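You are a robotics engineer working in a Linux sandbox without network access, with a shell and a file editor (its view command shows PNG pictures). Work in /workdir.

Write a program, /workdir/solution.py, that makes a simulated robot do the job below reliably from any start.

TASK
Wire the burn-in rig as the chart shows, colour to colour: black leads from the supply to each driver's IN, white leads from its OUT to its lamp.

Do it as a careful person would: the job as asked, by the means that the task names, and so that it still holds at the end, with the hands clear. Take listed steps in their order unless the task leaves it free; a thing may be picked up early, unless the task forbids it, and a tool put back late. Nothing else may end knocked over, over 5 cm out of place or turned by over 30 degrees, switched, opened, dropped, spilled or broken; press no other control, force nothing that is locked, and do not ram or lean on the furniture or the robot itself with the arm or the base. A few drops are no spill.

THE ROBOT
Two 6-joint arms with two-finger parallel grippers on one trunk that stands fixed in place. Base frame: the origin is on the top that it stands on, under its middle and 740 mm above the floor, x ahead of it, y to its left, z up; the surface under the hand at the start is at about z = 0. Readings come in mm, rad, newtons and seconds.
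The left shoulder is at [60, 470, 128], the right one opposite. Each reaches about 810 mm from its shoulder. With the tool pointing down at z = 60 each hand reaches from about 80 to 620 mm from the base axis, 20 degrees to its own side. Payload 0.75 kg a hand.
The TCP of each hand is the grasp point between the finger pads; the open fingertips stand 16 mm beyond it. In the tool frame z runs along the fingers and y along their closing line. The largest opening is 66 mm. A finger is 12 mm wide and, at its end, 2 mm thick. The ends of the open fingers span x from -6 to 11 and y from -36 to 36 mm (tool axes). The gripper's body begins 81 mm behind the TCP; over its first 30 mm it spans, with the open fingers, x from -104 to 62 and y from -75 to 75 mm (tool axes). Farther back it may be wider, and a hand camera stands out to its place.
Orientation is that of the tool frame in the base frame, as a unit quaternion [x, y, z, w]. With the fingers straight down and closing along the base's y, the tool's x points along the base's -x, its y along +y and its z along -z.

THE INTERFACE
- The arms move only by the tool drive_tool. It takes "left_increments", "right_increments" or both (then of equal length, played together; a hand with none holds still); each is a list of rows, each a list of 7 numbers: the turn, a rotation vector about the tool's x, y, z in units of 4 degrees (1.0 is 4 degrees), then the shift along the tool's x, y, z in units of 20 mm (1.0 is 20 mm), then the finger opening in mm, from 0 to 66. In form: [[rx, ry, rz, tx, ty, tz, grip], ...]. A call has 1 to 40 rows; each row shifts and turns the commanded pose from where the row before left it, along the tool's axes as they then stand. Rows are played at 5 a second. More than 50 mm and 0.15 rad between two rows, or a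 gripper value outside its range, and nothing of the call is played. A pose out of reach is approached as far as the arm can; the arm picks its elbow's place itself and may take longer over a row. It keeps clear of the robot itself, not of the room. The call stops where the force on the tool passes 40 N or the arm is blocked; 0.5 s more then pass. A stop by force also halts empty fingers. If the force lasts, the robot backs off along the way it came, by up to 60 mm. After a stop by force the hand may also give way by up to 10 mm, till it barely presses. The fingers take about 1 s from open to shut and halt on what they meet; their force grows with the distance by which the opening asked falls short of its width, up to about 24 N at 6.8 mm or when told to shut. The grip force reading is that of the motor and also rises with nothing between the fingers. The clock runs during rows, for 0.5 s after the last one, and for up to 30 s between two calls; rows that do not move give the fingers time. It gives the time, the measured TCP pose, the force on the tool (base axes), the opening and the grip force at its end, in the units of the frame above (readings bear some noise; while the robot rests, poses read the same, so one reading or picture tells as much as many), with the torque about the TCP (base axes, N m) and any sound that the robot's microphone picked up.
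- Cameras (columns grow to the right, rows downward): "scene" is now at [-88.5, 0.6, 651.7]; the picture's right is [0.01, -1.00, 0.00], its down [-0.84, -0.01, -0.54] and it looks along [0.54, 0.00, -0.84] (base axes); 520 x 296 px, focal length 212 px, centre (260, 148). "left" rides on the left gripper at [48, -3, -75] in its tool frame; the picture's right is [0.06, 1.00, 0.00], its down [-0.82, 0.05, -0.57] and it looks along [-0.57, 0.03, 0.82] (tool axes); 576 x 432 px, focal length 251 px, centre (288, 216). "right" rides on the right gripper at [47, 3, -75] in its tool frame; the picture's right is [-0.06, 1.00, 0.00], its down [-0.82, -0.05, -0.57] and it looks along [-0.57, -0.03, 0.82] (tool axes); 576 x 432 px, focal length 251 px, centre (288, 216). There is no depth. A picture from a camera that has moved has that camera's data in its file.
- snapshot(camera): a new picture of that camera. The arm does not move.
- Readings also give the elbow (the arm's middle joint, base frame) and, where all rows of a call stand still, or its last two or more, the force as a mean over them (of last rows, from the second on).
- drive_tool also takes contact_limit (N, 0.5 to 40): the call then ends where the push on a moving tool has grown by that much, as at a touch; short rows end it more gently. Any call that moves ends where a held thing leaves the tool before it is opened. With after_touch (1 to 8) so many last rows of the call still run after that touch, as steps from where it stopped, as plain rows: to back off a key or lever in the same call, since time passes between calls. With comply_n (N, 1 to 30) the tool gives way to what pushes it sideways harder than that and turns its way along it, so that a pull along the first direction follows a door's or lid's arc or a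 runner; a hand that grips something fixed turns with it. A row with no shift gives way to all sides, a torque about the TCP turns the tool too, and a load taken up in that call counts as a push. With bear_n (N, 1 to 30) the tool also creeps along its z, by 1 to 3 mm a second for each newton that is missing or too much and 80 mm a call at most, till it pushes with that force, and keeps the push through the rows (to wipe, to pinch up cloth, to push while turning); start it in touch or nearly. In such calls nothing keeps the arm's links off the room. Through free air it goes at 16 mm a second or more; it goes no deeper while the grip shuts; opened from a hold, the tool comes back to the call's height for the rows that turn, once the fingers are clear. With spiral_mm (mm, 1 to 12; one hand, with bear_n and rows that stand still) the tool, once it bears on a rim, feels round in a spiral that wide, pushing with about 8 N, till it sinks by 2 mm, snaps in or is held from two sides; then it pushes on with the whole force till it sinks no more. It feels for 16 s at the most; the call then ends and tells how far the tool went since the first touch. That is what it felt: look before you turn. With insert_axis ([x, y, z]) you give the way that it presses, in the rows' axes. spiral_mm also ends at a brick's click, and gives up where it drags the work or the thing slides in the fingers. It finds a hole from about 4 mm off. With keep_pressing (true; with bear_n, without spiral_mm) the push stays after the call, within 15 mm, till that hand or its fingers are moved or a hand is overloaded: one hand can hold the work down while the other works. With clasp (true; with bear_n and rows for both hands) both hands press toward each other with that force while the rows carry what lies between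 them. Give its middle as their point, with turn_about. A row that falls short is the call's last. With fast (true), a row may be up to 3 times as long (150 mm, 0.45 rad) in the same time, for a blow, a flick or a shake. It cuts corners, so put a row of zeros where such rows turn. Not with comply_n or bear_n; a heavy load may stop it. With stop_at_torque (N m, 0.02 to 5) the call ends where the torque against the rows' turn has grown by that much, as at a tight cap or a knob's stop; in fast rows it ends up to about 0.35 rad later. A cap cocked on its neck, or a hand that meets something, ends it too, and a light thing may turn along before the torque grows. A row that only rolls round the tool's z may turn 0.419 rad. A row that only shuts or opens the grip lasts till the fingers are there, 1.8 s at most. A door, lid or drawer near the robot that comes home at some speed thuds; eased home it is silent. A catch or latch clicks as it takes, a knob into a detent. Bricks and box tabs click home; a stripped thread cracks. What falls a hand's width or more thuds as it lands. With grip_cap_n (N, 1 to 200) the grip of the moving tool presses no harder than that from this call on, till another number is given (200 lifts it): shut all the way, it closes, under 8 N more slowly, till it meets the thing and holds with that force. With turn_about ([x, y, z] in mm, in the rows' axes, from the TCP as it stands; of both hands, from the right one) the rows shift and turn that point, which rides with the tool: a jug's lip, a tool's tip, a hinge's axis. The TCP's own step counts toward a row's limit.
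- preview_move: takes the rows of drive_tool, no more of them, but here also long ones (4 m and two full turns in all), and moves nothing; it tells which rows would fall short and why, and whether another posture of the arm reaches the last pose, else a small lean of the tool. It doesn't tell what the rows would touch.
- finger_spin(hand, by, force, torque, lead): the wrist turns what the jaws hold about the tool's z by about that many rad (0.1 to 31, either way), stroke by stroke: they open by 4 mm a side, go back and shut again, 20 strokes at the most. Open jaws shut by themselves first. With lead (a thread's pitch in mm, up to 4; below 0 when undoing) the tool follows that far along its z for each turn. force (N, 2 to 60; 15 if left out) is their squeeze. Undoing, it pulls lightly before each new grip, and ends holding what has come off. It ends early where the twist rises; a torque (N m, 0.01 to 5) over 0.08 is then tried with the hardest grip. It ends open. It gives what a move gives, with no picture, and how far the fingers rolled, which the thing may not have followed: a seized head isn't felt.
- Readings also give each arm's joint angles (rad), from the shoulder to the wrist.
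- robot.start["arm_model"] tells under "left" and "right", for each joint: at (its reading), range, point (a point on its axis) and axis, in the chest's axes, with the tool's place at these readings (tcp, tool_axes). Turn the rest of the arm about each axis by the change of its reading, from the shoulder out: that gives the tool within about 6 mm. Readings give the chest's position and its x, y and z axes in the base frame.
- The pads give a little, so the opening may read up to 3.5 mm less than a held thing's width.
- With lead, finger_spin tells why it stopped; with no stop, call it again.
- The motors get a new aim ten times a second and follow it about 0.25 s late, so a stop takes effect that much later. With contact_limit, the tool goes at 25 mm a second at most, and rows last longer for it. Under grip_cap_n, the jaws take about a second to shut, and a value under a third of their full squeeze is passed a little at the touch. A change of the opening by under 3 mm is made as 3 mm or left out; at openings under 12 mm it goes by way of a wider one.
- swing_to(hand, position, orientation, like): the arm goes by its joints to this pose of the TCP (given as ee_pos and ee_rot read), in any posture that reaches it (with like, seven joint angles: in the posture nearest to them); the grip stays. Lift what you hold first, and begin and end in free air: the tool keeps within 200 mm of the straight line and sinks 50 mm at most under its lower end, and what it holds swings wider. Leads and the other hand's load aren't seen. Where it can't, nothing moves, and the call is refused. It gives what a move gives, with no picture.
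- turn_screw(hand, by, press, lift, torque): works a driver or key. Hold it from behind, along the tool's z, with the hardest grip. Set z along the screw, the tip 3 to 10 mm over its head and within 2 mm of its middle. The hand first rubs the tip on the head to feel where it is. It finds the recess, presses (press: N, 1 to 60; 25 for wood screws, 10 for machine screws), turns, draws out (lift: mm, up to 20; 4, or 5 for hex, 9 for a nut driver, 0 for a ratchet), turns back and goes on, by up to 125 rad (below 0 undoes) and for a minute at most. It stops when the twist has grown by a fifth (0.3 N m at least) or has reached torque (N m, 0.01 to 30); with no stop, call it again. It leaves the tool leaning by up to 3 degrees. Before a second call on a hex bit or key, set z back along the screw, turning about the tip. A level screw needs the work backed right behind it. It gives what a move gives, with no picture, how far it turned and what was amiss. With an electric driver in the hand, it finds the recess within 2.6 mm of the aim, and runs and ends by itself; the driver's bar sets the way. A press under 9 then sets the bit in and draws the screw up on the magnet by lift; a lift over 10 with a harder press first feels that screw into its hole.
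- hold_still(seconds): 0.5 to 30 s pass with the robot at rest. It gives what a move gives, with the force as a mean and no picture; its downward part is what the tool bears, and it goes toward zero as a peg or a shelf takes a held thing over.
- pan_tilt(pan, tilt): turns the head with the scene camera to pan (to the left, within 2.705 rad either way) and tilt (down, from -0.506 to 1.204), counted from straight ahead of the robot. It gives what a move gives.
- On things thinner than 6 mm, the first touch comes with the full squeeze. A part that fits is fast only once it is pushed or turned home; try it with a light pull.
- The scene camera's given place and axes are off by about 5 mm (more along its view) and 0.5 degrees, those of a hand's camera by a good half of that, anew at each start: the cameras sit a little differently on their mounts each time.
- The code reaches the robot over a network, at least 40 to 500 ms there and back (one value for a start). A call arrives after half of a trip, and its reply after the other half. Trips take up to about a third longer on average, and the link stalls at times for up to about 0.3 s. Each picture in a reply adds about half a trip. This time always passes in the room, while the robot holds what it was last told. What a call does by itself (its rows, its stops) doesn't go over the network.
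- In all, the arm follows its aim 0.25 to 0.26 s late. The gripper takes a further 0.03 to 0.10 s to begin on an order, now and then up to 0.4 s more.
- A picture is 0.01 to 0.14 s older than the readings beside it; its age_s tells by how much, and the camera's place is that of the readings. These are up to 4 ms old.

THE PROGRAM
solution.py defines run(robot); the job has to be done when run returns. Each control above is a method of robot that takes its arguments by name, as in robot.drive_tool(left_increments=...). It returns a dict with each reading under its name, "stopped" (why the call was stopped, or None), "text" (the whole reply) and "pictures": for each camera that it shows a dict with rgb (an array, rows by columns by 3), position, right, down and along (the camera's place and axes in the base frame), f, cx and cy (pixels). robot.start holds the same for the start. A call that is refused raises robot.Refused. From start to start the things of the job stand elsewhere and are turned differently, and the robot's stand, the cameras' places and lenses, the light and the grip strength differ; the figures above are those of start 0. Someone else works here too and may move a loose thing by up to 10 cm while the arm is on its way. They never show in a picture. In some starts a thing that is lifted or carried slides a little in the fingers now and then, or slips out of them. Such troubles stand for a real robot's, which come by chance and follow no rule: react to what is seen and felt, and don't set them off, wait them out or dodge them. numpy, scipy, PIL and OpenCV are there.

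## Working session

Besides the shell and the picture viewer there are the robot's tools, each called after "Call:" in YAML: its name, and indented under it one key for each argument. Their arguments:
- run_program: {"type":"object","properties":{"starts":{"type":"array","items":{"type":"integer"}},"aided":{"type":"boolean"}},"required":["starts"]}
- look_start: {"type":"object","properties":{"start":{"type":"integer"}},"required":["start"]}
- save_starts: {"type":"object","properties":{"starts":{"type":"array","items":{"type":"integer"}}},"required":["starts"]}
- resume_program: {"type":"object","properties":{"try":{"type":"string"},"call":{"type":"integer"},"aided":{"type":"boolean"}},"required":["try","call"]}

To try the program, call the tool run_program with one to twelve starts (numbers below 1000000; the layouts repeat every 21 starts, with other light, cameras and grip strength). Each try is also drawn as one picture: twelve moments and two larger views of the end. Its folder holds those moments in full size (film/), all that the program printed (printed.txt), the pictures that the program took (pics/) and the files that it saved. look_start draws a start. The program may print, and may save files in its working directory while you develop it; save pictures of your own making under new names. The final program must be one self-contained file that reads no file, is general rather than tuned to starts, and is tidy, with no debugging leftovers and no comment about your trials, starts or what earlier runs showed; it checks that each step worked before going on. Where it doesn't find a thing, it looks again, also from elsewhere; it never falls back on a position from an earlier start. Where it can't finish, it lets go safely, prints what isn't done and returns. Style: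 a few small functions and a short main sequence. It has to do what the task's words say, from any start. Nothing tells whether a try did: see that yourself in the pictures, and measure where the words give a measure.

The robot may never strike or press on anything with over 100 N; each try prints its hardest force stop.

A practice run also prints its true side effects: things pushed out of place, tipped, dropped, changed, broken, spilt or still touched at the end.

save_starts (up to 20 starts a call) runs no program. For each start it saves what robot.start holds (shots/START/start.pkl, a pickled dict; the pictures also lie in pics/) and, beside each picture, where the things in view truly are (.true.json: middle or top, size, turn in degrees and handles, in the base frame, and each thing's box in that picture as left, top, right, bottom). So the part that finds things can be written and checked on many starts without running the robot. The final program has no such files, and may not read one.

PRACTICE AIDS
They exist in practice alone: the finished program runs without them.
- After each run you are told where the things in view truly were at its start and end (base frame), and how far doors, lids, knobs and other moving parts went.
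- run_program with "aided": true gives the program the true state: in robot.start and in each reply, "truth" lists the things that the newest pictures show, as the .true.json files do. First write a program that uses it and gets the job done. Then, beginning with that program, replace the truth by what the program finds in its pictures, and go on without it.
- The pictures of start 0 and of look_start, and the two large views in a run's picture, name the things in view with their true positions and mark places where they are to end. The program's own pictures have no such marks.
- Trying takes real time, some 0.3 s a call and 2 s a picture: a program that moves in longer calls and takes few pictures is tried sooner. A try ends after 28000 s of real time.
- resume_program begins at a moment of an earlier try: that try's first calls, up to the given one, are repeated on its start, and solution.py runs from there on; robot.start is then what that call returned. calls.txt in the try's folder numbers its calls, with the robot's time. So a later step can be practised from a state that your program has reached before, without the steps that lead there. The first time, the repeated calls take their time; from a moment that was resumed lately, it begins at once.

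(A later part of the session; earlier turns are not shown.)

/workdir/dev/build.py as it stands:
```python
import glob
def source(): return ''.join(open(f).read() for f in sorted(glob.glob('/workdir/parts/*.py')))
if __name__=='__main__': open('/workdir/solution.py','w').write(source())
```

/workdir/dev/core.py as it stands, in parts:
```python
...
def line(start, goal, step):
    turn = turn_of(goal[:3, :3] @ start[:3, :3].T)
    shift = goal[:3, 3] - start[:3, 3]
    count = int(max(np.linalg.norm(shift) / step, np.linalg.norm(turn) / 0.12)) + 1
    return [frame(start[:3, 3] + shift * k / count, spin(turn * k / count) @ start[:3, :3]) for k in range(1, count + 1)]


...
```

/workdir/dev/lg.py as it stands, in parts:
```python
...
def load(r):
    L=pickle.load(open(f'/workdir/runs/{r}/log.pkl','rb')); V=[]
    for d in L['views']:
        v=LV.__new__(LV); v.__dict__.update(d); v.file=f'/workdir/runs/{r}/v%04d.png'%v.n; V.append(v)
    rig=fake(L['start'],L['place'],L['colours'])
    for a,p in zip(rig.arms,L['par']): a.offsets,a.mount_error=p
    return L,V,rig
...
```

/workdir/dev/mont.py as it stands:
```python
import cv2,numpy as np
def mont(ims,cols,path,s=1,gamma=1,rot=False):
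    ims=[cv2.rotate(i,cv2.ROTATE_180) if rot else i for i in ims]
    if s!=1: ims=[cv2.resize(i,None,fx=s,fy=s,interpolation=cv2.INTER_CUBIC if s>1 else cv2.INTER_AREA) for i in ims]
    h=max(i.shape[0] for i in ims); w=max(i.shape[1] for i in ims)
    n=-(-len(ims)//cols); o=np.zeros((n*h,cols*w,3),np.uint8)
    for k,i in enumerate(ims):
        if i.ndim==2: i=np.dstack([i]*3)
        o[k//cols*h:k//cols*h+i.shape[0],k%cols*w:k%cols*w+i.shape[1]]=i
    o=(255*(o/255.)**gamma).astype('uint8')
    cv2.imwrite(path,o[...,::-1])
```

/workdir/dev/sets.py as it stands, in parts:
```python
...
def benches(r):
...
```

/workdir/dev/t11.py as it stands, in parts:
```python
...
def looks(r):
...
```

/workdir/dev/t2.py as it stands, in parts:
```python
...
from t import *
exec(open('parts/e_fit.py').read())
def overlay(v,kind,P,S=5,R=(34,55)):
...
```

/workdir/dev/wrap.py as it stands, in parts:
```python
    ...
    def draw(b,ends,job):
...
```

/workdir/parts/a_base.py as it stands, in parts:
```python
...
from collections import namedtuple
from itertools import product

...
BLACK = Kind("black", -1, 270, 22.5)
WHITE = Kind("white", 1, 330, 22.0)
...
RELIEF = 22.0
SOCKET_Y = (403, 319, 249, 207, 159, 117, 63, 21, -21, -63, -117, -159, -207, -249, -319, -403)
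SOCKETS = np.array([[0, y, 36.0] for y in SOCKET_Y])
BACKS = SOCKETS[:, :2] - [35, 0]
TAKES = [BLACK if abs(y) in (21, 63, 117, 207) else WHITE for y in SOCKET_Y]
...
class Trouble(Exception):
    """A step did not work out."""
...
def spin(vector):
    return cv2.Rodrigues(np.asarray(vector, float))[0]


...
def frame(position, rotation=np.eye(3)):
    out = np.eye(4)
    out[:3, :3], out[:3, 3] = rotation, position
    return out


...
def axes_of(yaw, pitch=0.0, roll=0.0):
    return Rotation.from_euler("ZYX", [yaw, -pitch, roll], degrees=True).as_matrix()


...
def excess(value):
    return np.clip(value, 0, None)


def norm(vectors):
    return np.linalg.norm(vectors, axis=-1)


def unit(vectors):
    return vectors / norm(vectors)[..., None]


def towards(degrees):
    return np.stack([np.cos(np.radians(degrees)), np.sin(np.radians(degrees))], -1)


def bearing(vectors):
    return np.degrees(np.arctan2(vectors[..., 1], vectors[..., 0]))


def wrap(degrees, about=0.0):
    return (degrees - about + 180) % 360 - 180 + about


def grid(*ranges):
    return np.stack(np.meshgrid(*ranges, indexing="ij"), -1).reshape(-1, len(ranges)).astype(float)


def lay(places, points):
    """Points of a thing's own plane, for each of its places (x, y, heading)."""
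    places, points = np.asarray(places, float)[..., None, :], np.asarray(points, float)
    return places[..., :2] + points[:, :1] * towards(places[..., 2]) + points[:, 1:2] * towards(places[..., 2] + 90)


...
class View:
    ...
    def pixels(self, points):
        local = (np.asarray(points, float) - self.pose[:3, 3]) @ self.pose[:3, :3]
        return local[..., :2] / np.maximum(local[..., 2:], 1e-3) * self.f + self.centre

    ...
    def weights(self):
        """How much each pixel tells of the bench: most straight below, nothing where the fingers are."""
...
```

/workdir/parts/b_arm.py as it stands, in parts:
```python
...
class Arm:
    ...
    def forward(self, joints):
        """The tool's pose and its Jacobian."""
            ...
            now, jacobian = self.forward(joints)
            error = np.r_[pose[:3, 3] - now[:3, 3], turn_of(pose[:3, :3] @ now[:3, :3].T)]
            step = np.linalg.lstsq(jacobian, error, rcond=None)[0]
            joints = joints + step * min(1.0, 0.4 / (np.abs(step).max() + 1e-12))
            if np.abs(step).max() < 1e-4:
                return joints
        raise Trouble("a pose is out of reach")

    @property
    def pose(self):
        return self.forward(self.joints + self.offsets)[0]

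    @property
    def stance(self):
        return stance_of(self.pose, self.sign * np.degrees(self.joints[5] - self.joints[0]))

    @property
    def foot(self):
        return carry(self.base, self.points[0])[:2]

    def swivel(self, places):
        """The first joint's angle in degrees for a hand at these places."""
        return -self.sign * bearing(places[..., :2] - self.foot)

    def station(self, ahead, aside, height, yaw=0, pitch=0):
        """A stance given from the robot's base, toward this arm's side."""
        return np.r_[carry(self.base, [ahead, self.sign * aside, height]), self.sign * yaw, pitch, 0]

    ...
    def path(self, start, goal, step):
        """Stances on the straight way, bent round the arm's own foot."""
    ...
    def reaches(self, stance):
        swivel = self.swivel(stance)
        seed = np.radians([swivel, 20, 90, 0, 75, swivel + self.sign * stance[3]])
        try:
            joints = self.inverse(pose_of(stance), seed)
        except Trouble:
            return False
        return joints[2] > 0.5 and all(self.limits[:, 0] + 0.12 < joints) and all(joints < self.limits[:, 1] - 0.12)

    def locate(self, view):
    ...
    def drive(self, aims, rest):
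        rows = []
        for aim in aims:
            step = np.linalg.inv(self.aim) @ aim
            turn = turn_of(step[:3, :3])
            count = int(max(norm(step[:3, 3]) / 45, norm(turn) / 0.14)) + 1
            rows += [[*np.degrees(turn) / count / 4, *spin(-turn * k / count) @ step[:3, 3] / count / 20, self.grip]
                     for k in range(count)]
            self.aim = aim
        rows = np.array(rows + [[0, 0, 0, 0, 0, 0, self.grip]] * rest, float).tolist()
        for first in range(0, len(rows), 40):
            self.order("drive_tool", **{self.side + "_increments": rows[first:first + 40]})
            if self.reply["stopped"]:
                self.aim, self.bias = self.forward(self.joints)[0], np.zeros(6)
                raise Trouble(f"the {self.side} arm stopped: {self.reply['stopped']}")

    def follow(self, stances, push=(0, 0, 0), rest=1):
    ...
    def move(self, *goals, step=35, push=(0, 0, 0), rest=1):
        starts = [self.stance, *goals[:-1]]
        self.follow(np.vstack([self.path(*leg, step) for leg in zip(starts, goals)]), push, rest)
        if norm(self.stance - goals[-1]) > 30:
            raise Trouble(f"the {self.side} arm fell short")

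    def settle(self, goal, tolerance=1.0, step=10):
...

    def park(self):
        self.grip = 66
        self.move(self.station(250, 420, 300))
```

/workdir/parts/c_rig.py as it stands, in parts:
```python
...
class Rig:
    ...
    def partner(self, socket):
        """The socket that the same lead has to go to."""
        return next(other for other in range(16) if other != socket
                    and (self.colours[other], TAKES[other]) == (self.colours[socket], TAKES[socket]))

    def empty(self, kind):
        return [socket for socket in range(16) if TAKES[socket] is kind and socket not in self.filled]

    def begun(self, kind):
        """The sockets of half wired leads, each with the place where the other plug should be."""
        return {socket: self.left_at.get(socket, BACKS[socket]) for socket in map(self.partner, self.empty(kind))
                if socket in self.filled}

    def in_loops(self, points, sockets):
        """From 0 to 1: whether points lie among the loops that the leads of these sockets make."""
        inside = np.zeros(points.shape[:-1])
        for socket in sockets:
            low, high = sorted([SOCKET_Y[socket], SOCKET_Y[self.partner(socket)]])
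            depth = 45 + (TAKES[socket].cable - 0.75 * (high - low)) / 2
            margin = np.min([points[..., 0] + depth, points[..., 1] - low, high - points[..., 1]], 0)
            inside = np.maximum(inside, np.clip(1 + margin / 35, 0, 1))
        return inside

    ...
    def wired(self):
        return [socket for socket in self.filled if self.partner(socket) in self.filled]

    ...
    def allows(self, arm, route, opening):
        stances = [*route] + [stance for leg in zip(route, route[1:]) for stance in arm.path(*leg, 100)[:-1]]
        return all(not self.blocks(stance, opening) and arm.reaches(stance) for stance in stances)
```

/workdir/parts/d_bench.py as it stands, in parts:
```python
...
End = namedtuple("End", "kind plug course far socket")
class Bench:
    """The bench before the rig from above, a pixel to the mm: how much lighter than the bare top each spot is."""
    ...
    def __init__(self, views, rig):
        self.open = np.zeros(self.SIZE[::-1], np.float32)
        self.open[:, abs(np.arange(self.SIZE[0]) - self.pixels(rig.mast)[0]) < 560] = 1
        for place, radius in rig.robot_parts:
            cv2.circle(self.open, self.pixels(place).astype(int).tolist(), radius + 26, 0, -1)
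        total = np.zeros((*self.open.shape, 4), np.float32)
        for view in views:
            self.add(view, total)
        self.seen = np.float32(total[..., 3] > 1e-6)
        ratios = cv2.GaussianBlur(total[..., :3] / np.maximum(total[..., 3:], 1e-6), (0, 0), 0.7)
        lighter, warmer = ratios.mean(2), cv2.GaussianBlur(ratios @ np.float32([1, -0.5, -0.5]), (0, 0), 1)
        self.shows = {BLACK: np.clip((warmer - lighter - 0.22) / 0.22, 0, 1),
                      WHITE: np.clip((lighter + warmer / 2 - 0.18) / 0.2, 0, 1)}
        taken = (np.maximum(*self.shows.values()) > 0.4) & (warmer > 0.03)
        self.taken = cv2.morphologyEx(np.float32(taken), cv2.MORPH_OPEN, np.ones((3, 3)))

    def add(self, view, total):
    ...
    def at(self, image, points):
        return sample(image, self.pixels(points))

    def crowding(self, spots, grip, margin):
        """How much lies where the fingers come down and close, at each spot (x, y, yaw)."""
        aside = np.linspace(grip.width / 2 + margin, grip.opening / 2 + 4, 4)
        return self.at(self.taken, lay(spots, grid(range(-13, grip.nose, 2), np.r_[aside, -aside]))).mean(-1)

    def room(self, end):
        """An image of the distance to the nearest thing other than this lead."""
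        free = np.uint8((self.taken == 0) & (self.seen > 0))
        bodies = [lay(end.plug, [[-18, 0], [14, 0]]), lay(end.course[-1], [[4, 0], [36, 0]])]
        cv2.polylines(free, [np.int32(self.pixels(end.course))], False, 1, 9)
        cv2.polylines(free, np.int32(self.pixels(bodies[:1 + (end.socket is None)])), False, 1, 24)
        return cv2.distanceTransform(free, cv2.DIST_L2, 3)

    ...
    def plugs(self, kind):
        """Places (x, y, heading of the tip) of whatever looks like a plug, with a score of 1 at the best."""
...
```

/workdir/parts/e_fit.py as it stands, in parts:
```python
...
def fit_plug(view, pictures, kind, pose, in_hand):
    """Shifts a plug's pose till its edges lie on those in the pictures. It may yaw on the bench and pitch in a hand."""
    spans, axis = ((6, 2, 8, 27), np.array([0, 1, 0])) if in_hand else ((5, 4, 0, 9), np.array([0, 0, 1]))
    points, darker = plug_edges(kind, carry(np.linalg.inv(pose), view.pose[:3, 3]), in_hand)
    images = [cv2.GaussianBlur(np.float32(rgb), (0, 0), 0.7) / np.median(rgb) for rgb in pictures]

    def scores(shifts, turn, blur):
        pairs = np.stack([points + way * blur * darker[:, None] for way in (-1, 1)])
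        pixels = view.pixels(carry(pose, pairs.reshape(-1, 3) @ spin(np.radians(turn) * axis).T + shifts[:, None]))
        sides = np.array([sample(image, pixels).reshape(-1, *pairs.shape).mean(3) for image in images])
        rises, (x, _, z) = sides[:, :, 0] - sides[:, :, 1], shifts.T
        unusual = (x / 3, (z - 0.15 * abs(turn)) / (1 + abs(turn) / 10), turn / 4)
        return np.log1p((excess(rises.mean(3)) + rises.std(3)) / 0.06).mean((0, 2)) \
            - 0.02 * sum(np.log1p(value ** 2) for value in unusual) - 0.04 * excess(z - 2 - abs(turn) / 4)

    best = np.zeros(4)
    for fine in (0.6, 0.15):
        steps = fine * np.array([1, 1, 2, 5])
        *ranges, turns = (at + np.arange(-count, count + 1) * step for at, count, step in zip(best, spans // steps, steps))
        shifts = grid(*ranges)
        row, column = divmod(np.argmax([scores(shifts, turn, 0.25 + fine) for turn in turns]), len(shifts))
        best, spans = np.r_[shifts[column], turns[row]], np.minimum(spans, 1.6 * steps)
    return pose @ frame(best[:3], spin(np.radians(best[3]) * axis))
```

View /workdir/dev/m0.png

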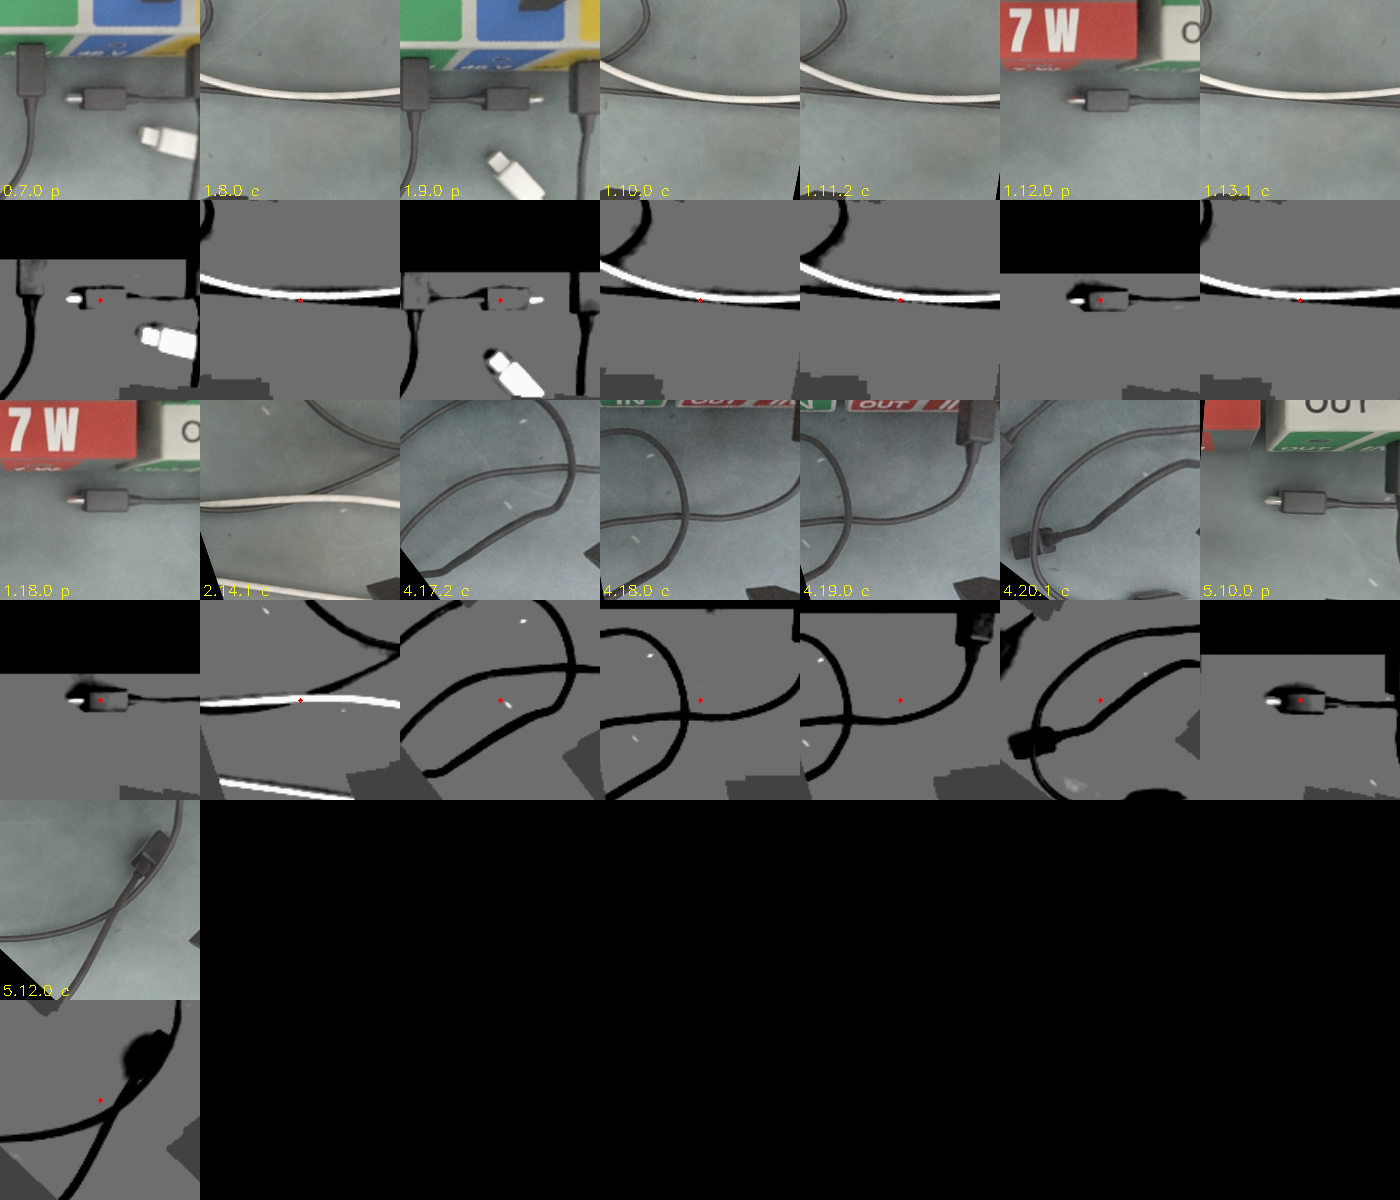

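```bash
cd /workdir && cat > /tmp/x.py <<'E'
import sys; sys.path.insert(0,'/workdir/dev')
from t11 import *
for r,nm in (('019_start0','0.7.0'),('019_start5','5.10.0'),('019_start1','1.12.0')):
  for rig,name,v,kind,grip,spot,res in looks(r):
    if name!=nm: continue
    b=Bench([v],rig); self=b; view=v
    corners = grid((-20, 20), (-20, 20), [4]) + [*(view.pose[:2, 3] + 48 * view.pose[:2, 2]), 0]
    mapping = cv2.getPerspectiveTransform(np.float32(view.pixels(corners)), np.float32(self.pixels(corners)))
    trust = cv2.erode(cv2.warpPerspective(view.weights(), mapping, self.SIZE), np.ones((3, 3))) * self.open
    left, top, width, height = cv2.boundingRect(np.uint8(trust > 0))
    window = np.s_[top:top + height, left:left + width]
    rgb, trust = np.float32(cv2.warpPerspective(view.rgb, mapping, self.SIZE)[window]), trust[window][..., None]
    small, known = rgb[::2, ::5], np.float32(trust[::2, ::5] > 0).repeat(3, 2)
    guessed = cv2.blur(small * known, (15, 25)) / np.maximum(cv2.blur(known, (15, 25)), 1e-6)
    bare = cv2.resize(cv2.medianBlur(np.where(known, small, guessed).astype(np.uint8), 21), (width, height))
    c,rw=(b.pixels(spot)-[left,top]).astype(int)
    print(name,spot); 
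    for k in range(rw-24,height,4): print(k-rw,rgb[k,c],rgb[k,c+35],bare[k,c])
E
python3 /tmp/x.py
```

```text
0.7.0 [-26.2 -23.2 -92. ]
-24 [102. 110. 107.] [81. 91. 88.] [ 95 103 100]
-20 [100. 109. 107.] [82. 89. 87.] [91 98 95]
-16 [101. 108. 105.] [77. 84. 83.] [88 94 91]
-12 [ 93. 100.  98.] [82. 90. 86.] [84 90 88]
-8 [88. 95. 93.] [78. 84. 82.] [81 87 84]
-4 [65. 64. 64.] [80. 87. 84.] [74 79 76]
0 [67. 67. 63.] [69. 75. 74.] [69 72 71]
4 [66. 65. 63.] [54. 53. 53.] [66 70 67]
8 [40. 40. 40.] [57. 55. 55.] [64 67 64]
12 [52. 53. 54.] [58. 55. 54.] [61 63 62]
16 [57. 61. 60.] [55. 54. 53.] [58 62 60]
20 [55. 60. 62.] [50. 48. 46.] [58 61 59]
24 [49. 54. 54.] [51. 52. 49.] [57 61 59]
5.10.0 [-29.  249.2 -97.7]
-24 [102. 109. 106.] [90. 98. 93.] [ 99 107 103]
-20 [103. 111. 107.] [90. 99. 94.] [ 96 104 100]
-16 [102. 108. 105.] [ 91. 100.  95.] [ 93 101  97]
-12 [91. 97. 94.] [ 93. 102.  97.] [90 98 94]
-8 [52. 54. 52.] [ 93. 101.  97.] [87 95 91]
-4 [68. 67. 65.] [ 91. 100.  96.] [81 88 84]
0 [63. 62. 60.] [87. 95. 91.] [74 81 77]
4 [62. 61. 59.] [83. 91. 86.] [68 74 71]
8 [41. 45. 43.] [80. 87. 84.] [64 69 67]
12 [48. 53. 50.] [79. 86. 83.] [60 66 63]
16 [52. 59. 55.] [73. 81. 78.] [58 64 61]
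20 [51. 58. 54.] [70. 77. 74.] [56 62 59]
24 [46. 53. 49.] [62. 69. 67.] [55 61 59]
1.12.0 [-17.7 280.4 -94. ]
-24 [118. 129. 124.] [ 94. 102.  97.] [110 120 116]
-20 [115. 126. 121.] [ 94. 102.  97.] [105 115 110]
-16 [114. 125. 120.] [ 94. 102.  98.] [101 110 106]
-12 [107. 117. 112.] [ 96. 103.  97.] [ 97 104 100]
-8 [ 95. 103. 100.] [ 92. 100.  96.] [ 94 100  96]
-4 [76. 76. 73.] [91. 97. 94.] [89 96 92]
0 [71. 71. 69.] [91. 97. 93.] [80 86 83]
4 [67. 66. 64.] [87. 94. 91.] [74 80 78]
8 [48. 50. 49.] [78. 86. 82.] [71 78 76]
12 [57. 62. 62.] [76. 80. 78.] [69 75 73]
16 [62. 67. 65.] [65. 71. 68.] [69 74 72]
```

```bash
cd /workdir && python3 - <<'E'
import re
s=open('parts/e_fit.py').read()
s=s.replace('''    return pose @ frame(best[:3], spin(np.radians(best[3]) * axis))
''','''    return pose @ frame(best[:3], spin(np.radians(best[3]) * axis)), scores(best[None, :3], best[3], 0.4)[0]
''').replace("else ((5, 4, 0, 9), np.array([0, 0, 1]))","else ((7, 6, 0, 12), np.array([0, 0, 1]))")
open('parts/e_fit.py','w').write(s)
E
cat > /tmp/x.py <<'E'
import sys; sys.path.insert(0,'/workdir/dev')
from t11 import *
R=[]; rng=np.random.default_rng(0)
for k in range(6):
  for rig,name,v,kind,grip,spot,res in looks(f'019_start{k}'):
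    if grip is not BY_PLUG: continue
    rgb=v.rgb; b=Bench([v],rig)
    P,sc=fit_plug(v,[rgb],kind,frame([*spot[:2],6],axes_of(spot[2])),False)
    new=np.r_[P[:2,3],bearing(P[:2,0])]
    pl=[p for _,p in b.plugs(kind) if norm((p-spot)[:2])<12]; d=None
    if pl:
        Q,_=fit_plug(v,[rgb],kind,frame([*pl[0][:2],6],axes_of(pl[0][2])),False); d=np.r_[Q[:2,3]-new[:2],wrap(bearing(Q[:2,0])-new[2])]
    fs=[]
    for off in ([-30,0],[18,0],[0,16],[-60,0],[10,-12]):
        q=lay(spot,[off])[0]; fs.append(fit_plug(v,[rgb],kind,frame([*q,6],axes_of(spot[2])),False)[1])
    e=new-spot; e[2]=wrap(e[2])
    R.append((name,kind.name,res,sc,max(fs),e,d,b.crowding(new,BY_PLUG,3.5),b.crowding(new,BY_PLUG,5)))
pickle.dump(R,open('/tmp/R.pkl','wb'))
for kn in('black','white'):
    s=np.array([r[3] for r in R if r[1]==kn]); f=np.array([r[4] for r in R if r[1]==kn]); print(kn,len(s),np.percentile(s,[0,5,50,100]).round(2).tolist(),np.percentile(f,[0,50,95,100]).round(2).tolist())
print(np.percentile(np.abs([r[5] for r in R]),[50,90,100],axis=0))
for r in R:
    if r[2]!='ok' or r[6] is None or norm(r[6][:2])>0.8 or abs(r[6][2])>3: print(*r[:3],'%.2f %.2f'%r[3:5],r[5],r[6],'%.2f %.2f'%r[7:])
E
python3 /tmp/x.py
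```

```text
black 70 [0.61, 0.87, 1.22, 1.49] [0.5, 0.63, 0.95, 1.06]
white 65 [1.4, 1.7, 2.2, 2.56] [0.73, 0.96, 1.24, 1.6]
[[ 0.7  0.8  1.5]
 [ 2.3  2.8  4.5]
 [ 5.5  6.8 12. ]]
0.7.0 black lost 0.61 0.65 [ 1.  -0.8  1.5] None 0.00 0.00
0.15.0 white none 2.15 1.06 [ 5.5 -1.   2.2] [0.1 0.1 0.9] 0.10 0.11
0.19.0 white ok 1.67 0.83 [-2.2 -2.4  3. ] [-0.3 -0.1 -3.6] 0.00 0.00
0.20.0 white none 1.88 0.83 [-0.3 -0.7  0.8] [-0.  -0.1  0. ] 0.12 0.09
0.22.0 white none 1.70 1.04 [-1.3 -0.5  3. ] [ 0.1 -0.1  0.5] 0.10 0.10
0.22.1 white none 1.40 0.73 [-2.5 -3.1 -0.8] [  -0.3   -0.7 -179.8] 0.09 0.08
0.24.0 white ok 1.90 0.89 [-0.5  1.3 -2.2] [0.3 0.2 4.2] 0.00 0.00
1.9.0 black lost 0.88 0.72 [ 0.8 -1.8 -2.2] None 0.00 0.00
1.12.0 black lost 0.88 0.59 [ 0.4 -2.4  3. ] None 0.00 0.00
1.14.0 black none 1.00 0.71 [-2.4 -1.9 -1.5] [  -0.2   -0.3 -179.3] 0.17 0.20
1.15.0 black none 1.40 0.69 [-0.9 -1.2 -2.2] [ 0.  -0.   0.3] 0.07 0.03
1.18.0 black lost 0.81 0.64 [ 0.2 -2.   3.8] None 0.00 0.00
1.22.0 white none 2.37 1.12 [0.6 0.6 2.2] [ 0.1  0.  -0.1] 0.07 0.08
1.22.1 white none 2.34 1.12 [0.6 0.4 2.2] [0.1 0.  0.3] 0.07 0.09
1.24.0 white none 2.34 1.06 [0.6 0.6 2.2] [-0.  -0.1 -0.3] 0.06 0.08
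1.24.1 white none 2.33 1.05 [0.6 0.4 2.2] [-0.1 -0.  -0. ] 0.06 0.08
1.24.2 white none 2.41 0.96 [-4.5  0.3  4.5] [0.1 0.1 0.1] 0.33 0.28
1.25.0 white none 2.15 0.90 [ 0.2  0.4 -2.2] [-0.1 -0.1 -0.2] 0.15 0.12
1.29.0 white none 2.40 0.96 [-4.   0.1  3.8] [0.  0.1 0. ] 0.34 0.30
1.29.2 white none 2.30 0.95 [-3.9  0.7  3. ] [ 0.  -0.1  0.1] 0.42 0.43
2.13.0 black none 1.26 0.90 [-1.1 -1.9  2.2] [-0.   0.  -0.6] 0.12 0.12
2.16.0 black none 1.27 0.90 [-0.4 -3.2  1.5] [0.  0.1 0.3] 0.12 0.12
2.16.2 black none 1.07 0.67 [-0.7 -4.4  2.2] [  -0.1   -0.1 -179. ] 0.10 0.11
2.18.0 black none 1.20 0.91 [-0.3 -2.1  0.8] [ 0.  -0.1  0.7] 0.11 0.11
2.18.3 black none 0.97 0.63 [ -0.6  -4.1 -10.5] [  -0.5    1.7 -168.6] 0.09 0.08
2.19.0 black none 1.27 0.95 [-0.9 -2.7  0. ] [ 0.   0.1 -0.8] 0.12 0.12
3.13.0 white none 2.31 1.22 [-0.  -1.2  1.5] [ 0.   0.  -0.2] 0.05 0.04
3.20.0 white none 1.81 0.97 [-0.5  0.3  4.5] [ 0.1 -0.  -0. ] 0.04 0.00
4.7.0 black none 0.90 0.83 [-2.2 -0.8  6.8] [0.  0.  0.7] 0.12 0.13
4.13.0 black none 0.83 0.98 [ -2.1  -0.1 -12. ] [   0.    -0.3 -170.3] 0.09 0.01
4.17.1 black none 1.06 0.70 [-0.1 -6.8 -2.2] [  -1.1    6.4 -179.7] 0.12 0.12
4.21.1 black none 1.07 0.65 [ 0.  -6.8 -1.5] [ -1.3   6.3 179.4] 0.13 0.13
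5.4.0 black none 1.28 0.94 [-0.7 -0.7  0. ] [ 0.  -0.   0.3] 0.09 0.10
5.7.0 black none 1.15 0.61 [-1.4  0.6 -2.2] [-0.1  0.1  0.1] 0.04 0.01
5.10.0 black lost 1.01 0.54 [-1.  -0.6  6. ] None 0.00 0.00
5.17.0 black ok 0.97 0.57 [ 0.2 -3.5  0.8] [ -0.2   0.2 179.5] 0.03 0.04
5.18.0 black none 1.23 1.06 [ 0.1 -2.1  0. ] [ 0.  -0.1  0.1] 0.05 0.02
```

```bash
cd /workdir && cat > /tmp/x.py <<'E'
import sys; sys.path.insert(0,'/workdir/dev')
from offline import *
ims=[]
for s in range(20):
    st=pickle.load(open(f'shots/{s}/start.pkl','rb')); im=st['pictures']['scene']['rgb'][80:270,60:460].copy(); cv2.putText(im,str(s),(5,180),0,0.8,(255,255,0),2); ims.append(im)
mont(ims,4,'dev/m0.png',0.95)
E
python3 /tmp/x.py
```

```text
(no output)
```

View /workdir/dev/m0.png

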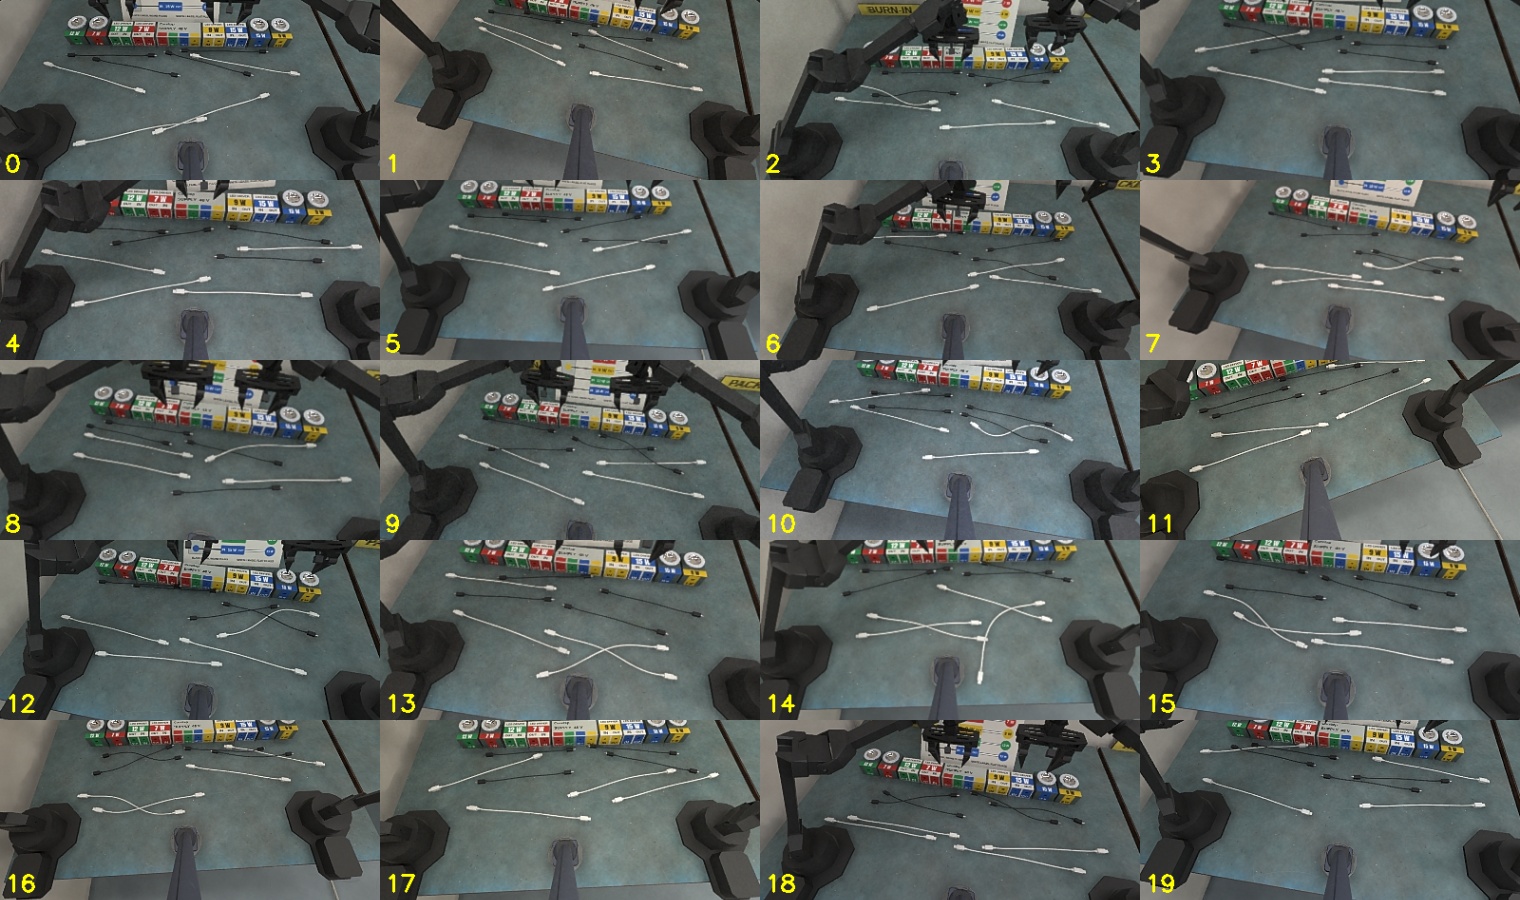

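```bash
cd /workdir && rm -rf /tmp/parts_v2 && cp -r parts /tmp/parts_v2 && python3 - <<'E'
def sub(f,a,b):
    s=open('parts/'+f).read(); assert s.count(a)==1,(f,a,s.count(a)); open('parts/'+f,'w').write(s.replace(a,b))
sub('e_fit.py',", scores(best[None, :3], best[3], 0.4)[0]","")
sub('a_base.py',"from itertools import product","from contextlib import suppress\nfrom itertools import product")
sub('b_arm.py','''        return joints[2] > 0.5 and all(self.limits[:, 0] + 0.12 < joints) and all(joints < self.limits[:, 1] - 0.12)
''','''        spare = np.minimum(joints - self.limits[:, 0], self.limits[:, 1] - joints)
        return joints[2] > 0.5 and spare.min() > 0.12 and norm(stance[:2] - self.foot) > 165
''')
sub('b_arm.py','''            raise Trouble(f"the {self.side} arm fell short")
''','''            self.lose_aim("it fell short")
''')
sub('b_arm.py','''                self.aim, self.bias = self.forward(self.joints)[0], np.zeros(6)
                raise Trouble(f"the {self.side} arm stopped: {self.reply['stopped']}")
''','''                self.lose_aim(self.reply["stopped"])

    def lose_aim(self, why):
        self.aim, self.bias = self.forward(self.joints)[0], np.zeros(6)
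        raise Trouble(f"the {self.side} arm did not get there: {why}")
''')
sub('b_arm.py','''    def park(self):
        self.grip = 66
        self.move(self.station(250, 420, 300))
''','''    @property
    def home(self):
        return self.station(250, 420, 300)

    def park(self):
        self.grip = 66
        self.move(self.home)
''')
s=open('parts/c_rig.py').read(); a=s.index('    def in_loops'); b=s.index('    @property\n    def wired')
s=s[:a]+'''    def near_loops(self, points, sockets, margin=10):
        """1 for points within the margin of the loops that these sockets' leads make, falling to 0 over 20 mm."""
        distance = np.full(points.shape[:-1], np.inf)
        for socket in sockets:
            one, other = SOCKET_Y[socket], SOCKET_Y[self.partner(socket)]
            radius = max(abs(one - other) / 2, 40)
            straight = 35 + TAKES[socket].cable / 2 - 1.6 * radius
            off = np.hypot(excess(-points[..., 0] - straight), points[..., 1] - (one + other) / 2)
            distance = np.minimum(distance, off - radius)
        return np.clip(1 - (distance - margin) / 20, 0, 1)

    @property
    def due(self):
        """The kind of lead whose turn it is."""
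        return BLACK if self.empty(BLACK) else WHITE

'''+s[b:]
open('parts/c_rig.py','w').write(s)
sub('d_bench.py','''        taken = (np.maximum(*self.shows.values()) > 0.4) & (warmer > 0.03)
        self.taken = cv2.morphologyEx(np.float32(taken), cv2.MORPH_OPEN, np.ones((3, 3)))
''','''        self.tinted = np.float32(warmer > 0.03)
        self.taken = cv2.morphologyEx(self.tinted * (np.maximum(*self.shows.values()) > 0.4), cv2.MORPH_OPEN, np.ones((3, 3)))
''')
E
cat > parts/f_plan.py <<'E'


# What to do next

Grip = namedtuple("Grip", "width opening height nose")
BY_PLUG, BY_CABLE = Grip(14, 24, 1.0, 20), Grip(4, 14, -0.7, 6)
Job = namedtuple("Job", "arm end grip spot route socket leaves")
CARRY_HEIGHT = 70


def grasp_at(spot, grip, lean, above=0.0):
    """The stance that has the fingertips astride a spot (x, y, yaw), the lower one at the grip's height."""
    tips = np.r_[spot[:2], grip.height + above + (grip.width / 2 + 1) * abs(np.sin(np.radians(lean)))]
    return np.r_[tips + axes_of(spot[2], 0, lean) @ [-2, 0, 16], spot[2], 0, lean]


def lifted(stance, height=CARRY_HEIGHT):
    return np.r_[stance[:2], height, stance[3:]]


def unwound(plugs, fars, goals):
    """The headings of plugs, counted so that turning them to zero on the way to the goals puts no loop in the cable."""
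    return wrap(plugs[..., 2], wrap(bearing(plugs[..., :2] - fars), bearing(goals - fars)))


def pointing_away(places, fars):
    return np.concatenate([places, bearing(places - fars)[..., None]], -1)


def trailed(kind, fars, socket):
    """Where the far plugs of leads come to lie when the near ones go into the socket."""
    chord, length = fars - BACKS[socket], kind.cable + RELIEF
    return BACKS[socket] + unit(chord) * np.clip(norm(chord), 0.8 * length, 0.97 * length)[..., None]


def line_of(end):
    return np.vstack([end.plug[:2], end.course[1::3, :2], end.far])


def intrusion(rig, lines, sockets):
    """How far each point of loose leads, from plug to plug, is in the way of these sockets' loops."""
    return rig.near_loops(lines, sockets, np.r_[25, [8] * (lines.shape[-2] - 2), 25])


class Choice:
    """The ways to go on with one loose end of a lead, and what each would cost. Half wired leads come first, then the
    black ones. No loop is to be laid over another lead, which would catch on it later: such a lead is moved off."""

    def __init__(self, rig, bench, end, ends, tried):
        self.rig, self.bench, self.end, self.tried = rig, bench, end, tried
        self.room, self.length, self.loose = bench.room(end), end.kind.cable + RELIEF, end.socket is None
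        self.others = [other for other in ends
                       if other.socket is None and norm([end.plug[:2], end.far] - other.plug[:2]).min() > 1]
        self.sockets = self.open_sockets() if self.loose else [rig.partner(end.socket)]

    def open_sockets(self):
        """The sockets at which the lead may be begun: the leftmost leads go to the left."""
        rig, end = self.rig, self.end
        aside = [other.plug[1] + other.far[1] - end.plug[1] - end.far[1] for other in self.others if other.kind is end.kind]
        fresh = np.array([socket for socket in rig.empty(end.kind) if rig.partner(socket) not in rig.filled], int)
        sides = np.sign(SOCKETS[fresh, 1])
        return [int(socket) for socket, side in zip(fresh, sides) if sum(np.sign(aside) == side) < sum(sides == side)]

    def worn(self, spot, to_socket):
        return 2.5 * sum(norm((job.spot - spot)[:2]) < 15 and to_socket == (job.socket is not None) for job in self.tried)

    def cramped(self, plugs):
        return excess(30 - self.bench.at(self.room, lay(plugs, [[-8, 0], [12, 0]])).min(-1)) / 7

    def awkwardness(self, plugs, fars, socket):
        """How badly plugs (x, y, heading) would lie for the arm that is to take them to the socket."""
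        rig, arm = self.rig, self.rig.arms[SOCKET_Y[socket] < 0]
        reach, from_mast = norm(plugs[..., :2] - arm.foot), plugs[..., :2] - rig.mast
        wrist = arm.swivel(plugs) + arm.sign * unwound(plugs, fars, BACKS[socket])
        beyond = [(plugs[..., 0] + 60) / 20, (reach - 545) / 20, (195 - reach) / 20, (145 - norm(from_mast)) / 20,
                  (abs(from_mast[..., 1]) - 500) / 8, (40 - from_mast[..., 0]) / 15, (abs(wrist) - 150) / 20]
        return 2 * np.sqrt(excess(beyond)).sum(0) + self.cramped(plugs) + 3 * rig.near_loops(plugs, rig.wired)

    def sequel(self, plugs, fars, socket):
        """The cost of what follows when these plugs go into the socket: a cable that curls, a far plug that lies ill."""
        if not self.loose:
            return 0
        back, after = BACKS[socket], trailed(self.end.kind, fars, socket)
        heading = 180 + 1.3 * wrap(bearing(after - back) - 180)
        nearest = norm(np.linspace(plugs[..., :2], back + 0 * fars, 7) - fars).min(0)
        return self.awkwardness(np.concatenate([after, heading[..., None]], -1), back, self.rig.partner(socket)) \
            + 15 * excess(0.72 - norm(fars - back) / self.length) + excess(90 - nearest) / 30 \
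            + norm(after - fars) / 250 + norm(plugs[..., :2] - back) / 500

    def hindrance(self, plugs, fars, lines):
        """How hard the lead would be to wire from there, and how much it would lie in the way of loops."""
        rig, orders = self.rig, [(plugs, fars), (pointing_away(fars, plugs[..., :2]), plugs[..., :2])]
        wiring = np.min([self.awkwardness(*order, socket) + self.sequel(*order, socket)
                         for order in orders[:1 + self.loose] for socket in self.sockets], 0)
        if not self.loose:
            return wiring
        near = intrusion(rig, lines, rig.wired + rig.empty(rig.due))
        return wiring * (1 if self.end.kind is rig.due else 0.4) + 4 * near.max(-1) + 8 * near.mean(-1)

    def options(self):
        """Pairs of a cost and of the jobs that go with it."""
        rig, end = self.rig, self.end
        turn = -30 if not self.loose else 0 if end.kind is rig.due else 30
        for socket in self.sockets:
            covered = max([intrusion(rig, line_of(other), [socket]).max() for other in self.others], default=0)
            cost = self.sequel(end.plug, end.far, socket) + self.loose * (covered + 16 * (covered == 1))
            yield turn + cost + self.worn(end.plug, True), self.carry(socket)
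        if intrusion(rig, line_of(end), rig.empty(rig.due)).max() == 1:
            turn = min(turn, 0)
        shifts = sum(job.socket is None for job in self.tried)
        for arm in rig.arms:
            if self.sockets and norm(end.course[:12, :2] - arm.foot).min() < 580:
                gain, places = self.better_places(arm)
                yield turn + 3 + 12 / (1 + excess(gain)) + 0.5 * shifts + self.worn(end.plug, False), self.shift(arm, places)

    def carry(self, socket):
        """A job that takes the plug straight to the socket, if there is a way."""
        end, y = self.end, SOCKET_Y[socket]
        spot = np.r_[end.plug[:2], unwound(end.plug, end.far, BACKS[socket])]
        if self.bench.crowding(spot, BY_PLUG, 6) > 0.15:
            return
        arms = sorted(self.rig.arms, key=lambda arm: -arm.sign * y)
        for lean, arm, roll in product((0, 6, -6, 11, -11), arms, (0, 15, 25) if end.kind is BLACK else [0]):
            grasp, front = grasp_at(spot, BY_PLUG, lean), np.array([-75, y, CARRY_HEIGHT, 0, 0, -arm.sign * roll])
            slackened = lifted(grasp) + (front - lifted(grasp)) * [0.3, 0.3, 0, 0, 0, 1]
            route = [grasp, lifted(grasp), slackened, front]
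            if arm.reaches(np.r_[-5, y, 47, front[3:]]) and self.rig.allows(arm, route, BY_PLUG.opening):
                yield Job(arm, end, BY_PLUG, spot, route, socket, trailed(end.kind, end.far, socket))
                return

    def better_places(self, arm):
        """Places for the plug where the lead would be less of a hindrance, the best first, and what the best gains."""
        end, loose = self.end, self.loose
        moves = grid(range(-340, 341, 20), range(-340, 341, 20), (-30, 0, 30))
        moves = moves[(norm(moves[:, :2]) > 35) & (norm(moves[:, :2]) < 345)]
        chord, before = end.plug[:2] + moves[:, :2] - end.far, wrap(bearing(end.plug[:2] - end.far), end.plug[2])
        plugs = np.column_stack([end.far + chord, wrap(bearing(chord), before) + moves[:, 2]])
        span, reach = norm(chord) / (self.length + RELIEF * loose), norm(plugs[:, :2] - arm.foot)
        fars = end.far + chord * (excess(1 - 0.98 / span) * loose)[:, None]
        lines = np.linspace(plugs[:, :2], fars, 12, axis=1)
        covers = sum(excess(1.5 - norm(lines - other.plug[:2]).min(1) / 25) for other in self.others)
        slack = 15 * excess(0.96 - span) if loose else 5 * excess(0.88 - span) + 200 * excess(span - 0.93)
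        costs = self.hindrance(plugs, fars, lines) + self.cramped(plugs) + covers + slack \
            + norm(moves[:, :2]) / 250 + norm(fars - end.far) / 150 + abs(moves[:, 2]) / 100 \
            + abs(plugs[:, 2] - end.plug[2]) / 120 + excess(reach - 555) + excess(190 - reach)
        return self.hindrance(end.plug, end.far, line_of(end)) + 1 - costs.min(), plugs[np.argsort(costs)[:60]]

    def holds(self, arm):
        """Grips, spots (x, y, yaw) and leans by which the arm might pinch this end of the lead, the best first."""
        holds = []
        for steps, spot in [(0, self.end.plug), *list(enumerate(self.end.course))[1:14]]:
            grip, swivel = BY_CABLE if steps else BY_PLUG, arm.swivel(spot)
            cost = 20 * self.bench.crowding(spot, grip, 5) + self.worn(spot, False) \
                + 2 * self.rig.near_loops(spot, self.rig.wired) + (1.5 + abs(steps - 2) / 5 if steps else 0)
            for lean, turn in product((0, 12, -12, 22, -22, 32, -32), (0, 180, -180, 360, -360)):
                yaw = wrap(spot[2]) + turn
                if abs(swivel + arm.sign * yaw) < 170:
                    strain = abs(lean) / 25 + abs(swivel + arm.sign * yaw) / 300
                    holds.append((cost + strain, grip, np.r_[spot[:2], yaw], lean))
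        return [hold[1:] for hold in sorted(holds, key=lambda hold: hold[0]) if hold[0] < 9]

    def shift(self, arm, places):
        """Jobs that pinch this end of the lead and lay it down with its plug at one of the places."""
        plug, offered = self.end.plug, []
        for grip, spot, lean in self.holds(arm):
            grasp = grasp_at(spot, grip, lean)
            if len(offered) > 2 or any(norm(spot[:2] - other) < 15 for other in offered) \
                    or not self.rig.allows(arm, [grasp, lifted(grasp)], grip.opening):
                continue
            for place in places:
                turn = place[2] - plug[2]
                moved = np.r_[lay([*place[:2], turn], [spot[:2] - plug[:2]])[0], spot[2] + turn]
                goal = grasp_at(moved, grip, lean if grip is BY_CABLE else lean / 2, above=2.5)
                route = [grasp, lifted(grasp), lifted(goal), goal]
                if self.rig.allows(arm, route[1:], grip.opening):
                    offered.append(spot[:2])
                    yield Job(arm, self.end, grip, spot, route, None, place[:2])
                    break


def jobs(rig, bench, tried):
    """Things to do, the best first. No lead is begun while another of its kind is half wired."""
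    ends = [end for kind in (BLACK, WHITE) if rig.empty(kind)
            for end in bench.leads(kind, rig.begun(kind))[:len(rig.empty(kind))]]
    options = [option for end in ends for option in Choice(rig, bench, end, ends, tried).options()]
    for _, offers in sorted(options, key=lambda option: option[0]):
        yield from (job for job in offers if job.socket is None or job.end.socket is not None or not rig.begun(job.end.kind))
E
cat > dev/abs.py <<'E'
"""The planner on an abstract model of the bench, from real first sweeps or random layouts."""
from sets import *
def straight(a,b,n):
    u=unit(b-a); return np.column_stack([np.linspace(a+u*22,b-u*22,n),[bearing(u)]*n])
class AB(Bench):
    def __init__(s,leads,rig):
        s.L=leads; s.rig=rig; s.seen=np.ones(s.SIZE[::-1],np.float32); s.seen[:,abs(np.arange(s.SIZE[0])-s.pixels(rig.mast)[0])>560]=0
        for p,r in rig.robot_parts: cv2.circle(s.seen,s.pixels(p).astype(int).tolist(),r+26,0,-1)
        s.shows={k:np.zeros_like(s.seen) for k in(BLACK,WHITE)}
        for l in leads:
            im=s.shows[l['kind']]
            if len(l['in'])==2:
                y=sorted(SOCKET_Y[k] for k in l['in']); r=(y[1]-y[0])/2; d=35+l['kind'].cable/2-1.6*r
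                P=np.vstack([[0,y[1]],[-d,sum(y)/2]+r*towards(np.arange(90,271,10)),[0,y[0]]]); cv2.polylines(im,[np.int32(s.pixels(P))],False,1,4); continue
            cv2.polylines(im,[np.int32(s.pixels(np.array([l['p'][0][:2],l['p'][1][:2]])))],False,1,4)
            for p in l['p'][:2-len(l['in'])]: cv2.fillPoly(im,[np.int32(s.pixels(lay(p,[[-13,-7],[13,-7],[22,0],[13,7],[-13,7]])))],1)
        s.taken=np.maximum(*s.shows.values())
    def leads(s,kind,begun):
        out=[]
        for l in s.L:
            if l['kind'] is kind and len(l['in'])<2:
                a,b=l['p']; n=kind.cable//10+1
                if l['in']: out.append(End(kind,a,straight(a[:2],b[:2],n)[:-10],b[:2],l['in'][0]))
                else: out+=[End(kind,a,straight(a[:2],b[:2],n),b[:2],None),End(kind,b,straight(b[:2],a[:2],n),a[:2],None)]
        return out
def play(leads,rig,name):
    rig.filled=set(); tried=[]; log=''; ims=[]
    for n in range(45):
        b=AB(leads,rig); j=next(jobs(rig,b,tried[:]),None)
        if j is None: log+=' NONE'; break
        tried.append(j); l=next(l for l in leads if len(l['in'])<2 and any(p is j.end.plug for p in l['p']))
        if l['p'][0] is not j.end.plug: l['p'].reverse()
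        cov=j.socket is not None and not l['in'] and max([intrusion(rig,np.linspace(o['p'][0][:2],o['p'][1][:2],12),[j.socket]).max() for o in leads if o is not l and not o['in']],default=0)==1
        if not l['in'] or j.socket is None:
            im=draw(b,[j.end],j)[:440,100:-100].copy(); cv2.putText(im,str(n+1),(10,430),0,1.3,(255,255,0),3); ims.append(im)
        if j.socket is None:
            log+=(' ' if not l['in'] else '')+('p' if j.grip is BY_PLUG else 's')+('' if j.end.kind is rig.due else "'")
            far=l['p'][1]; ch=j.leaves-far[:2]; L=l['kind'].cable+44
            l['p'][0]=np.r_[j.leaves,wrap(j.end.plug[2]+j.route[-1][3]-j.route[0][3])]
            if not l['in']: l['p'][1]=np.r_[far[:2]+ch*excess(1-.98*L/norm(ch)),bearing(-ch)]
        else:
            log+=(' ' if not l['in'] else '')+j.end.kind.name[0].upper()+'#'*int(cov); rig.filled.add(j.socket); l['in'].append(j.socket); tried=[]
            l['p']=[np.r_[j.leaves,wrap(180+1.3*wrap(bearing(j.leaves-BACKS[j.socket])-180))],np.r_[BACKS[j.socket],0]]
        if len(rig.filled)==16: break
    print(name,n+1,log,flush=True); return ims
def random_leads(rng,rig):
    out=[]
    for kind,xs in((BLACK,(-150,-15)),(WHITE,(-330,-50))):
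        for side in(1,1,-1,-1):
            while 1:
                c=np.array([rng.uniform(*xs),side*rng.uniform(110,330)]); h=90+rng.uniform(-18,18); L=kind.cable+44
                p=[np.r_[c+towards(h)*L/2,h],np.r_[c-towards(h)*L/2,h-180]]; line=np.linspace(p[0][:2],p[1][:2],30)
                if line[:,0].max()<-15 and abs(line[:,1]-rig.mast[1]).max()<530 and all(norm(line-q).min()>r+35 for q,r in rig.robot_parts) and all(norm(np.linspace(o['p'][0][:2],o['p'][1][:2],30)[:,None]-line[[0,-1]]).min()>22 and norm(line[:,None]-np.array(o['p'])[:,:2]).min()>22 for o in out): break
            out.append(dict(kind=kind,p=p,**{'in':[]}))
    return out
for a in sys.argv[1:]:
    d,b,rig=next(benches('019_start%d'%(int(a)%6))); leads=[]
    if int(a)<6:
        for kind in(BLACK,WHITE):
            for e in b.leads(kind,{})[:8]:
                if all(norm(e.plug[:2]-l['p'][1][:2])>5 for l in leads): leads.append(dict(kind=kind,p=[e.plug,np.r_[e.far,e.course[-1,2]]],**{'in':[]}))
    else: leads=random_leads(np.random.default_rng(int(a)),rig)
    mont(play(leads,rig,a)[:18],3,f'/tmp/abs{a}.png',0.43)
E
(time python3 dev/abs.py 0 1 2) 2>&1 & python3 dev/abs.py 3 4 5; wait
```

```text
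3 21  s p p BB BB p' BB BB WW WW WW p WW
0 21  p p p BB BB p' BB BB WW WW WW s WW
4 23  p BB BB p p p' BB BB WW WpW WpW p WW
1 22  p p BB p p' BB BB p' BB WW WW WW WsW
2 21  p BB p BsB BB BsB WW WW WW WsW

real	1m48.237s
user	1m43.702s
sys	0m2.507s
5 20  p BB BpB BsB BB WW WW WW s WW
```

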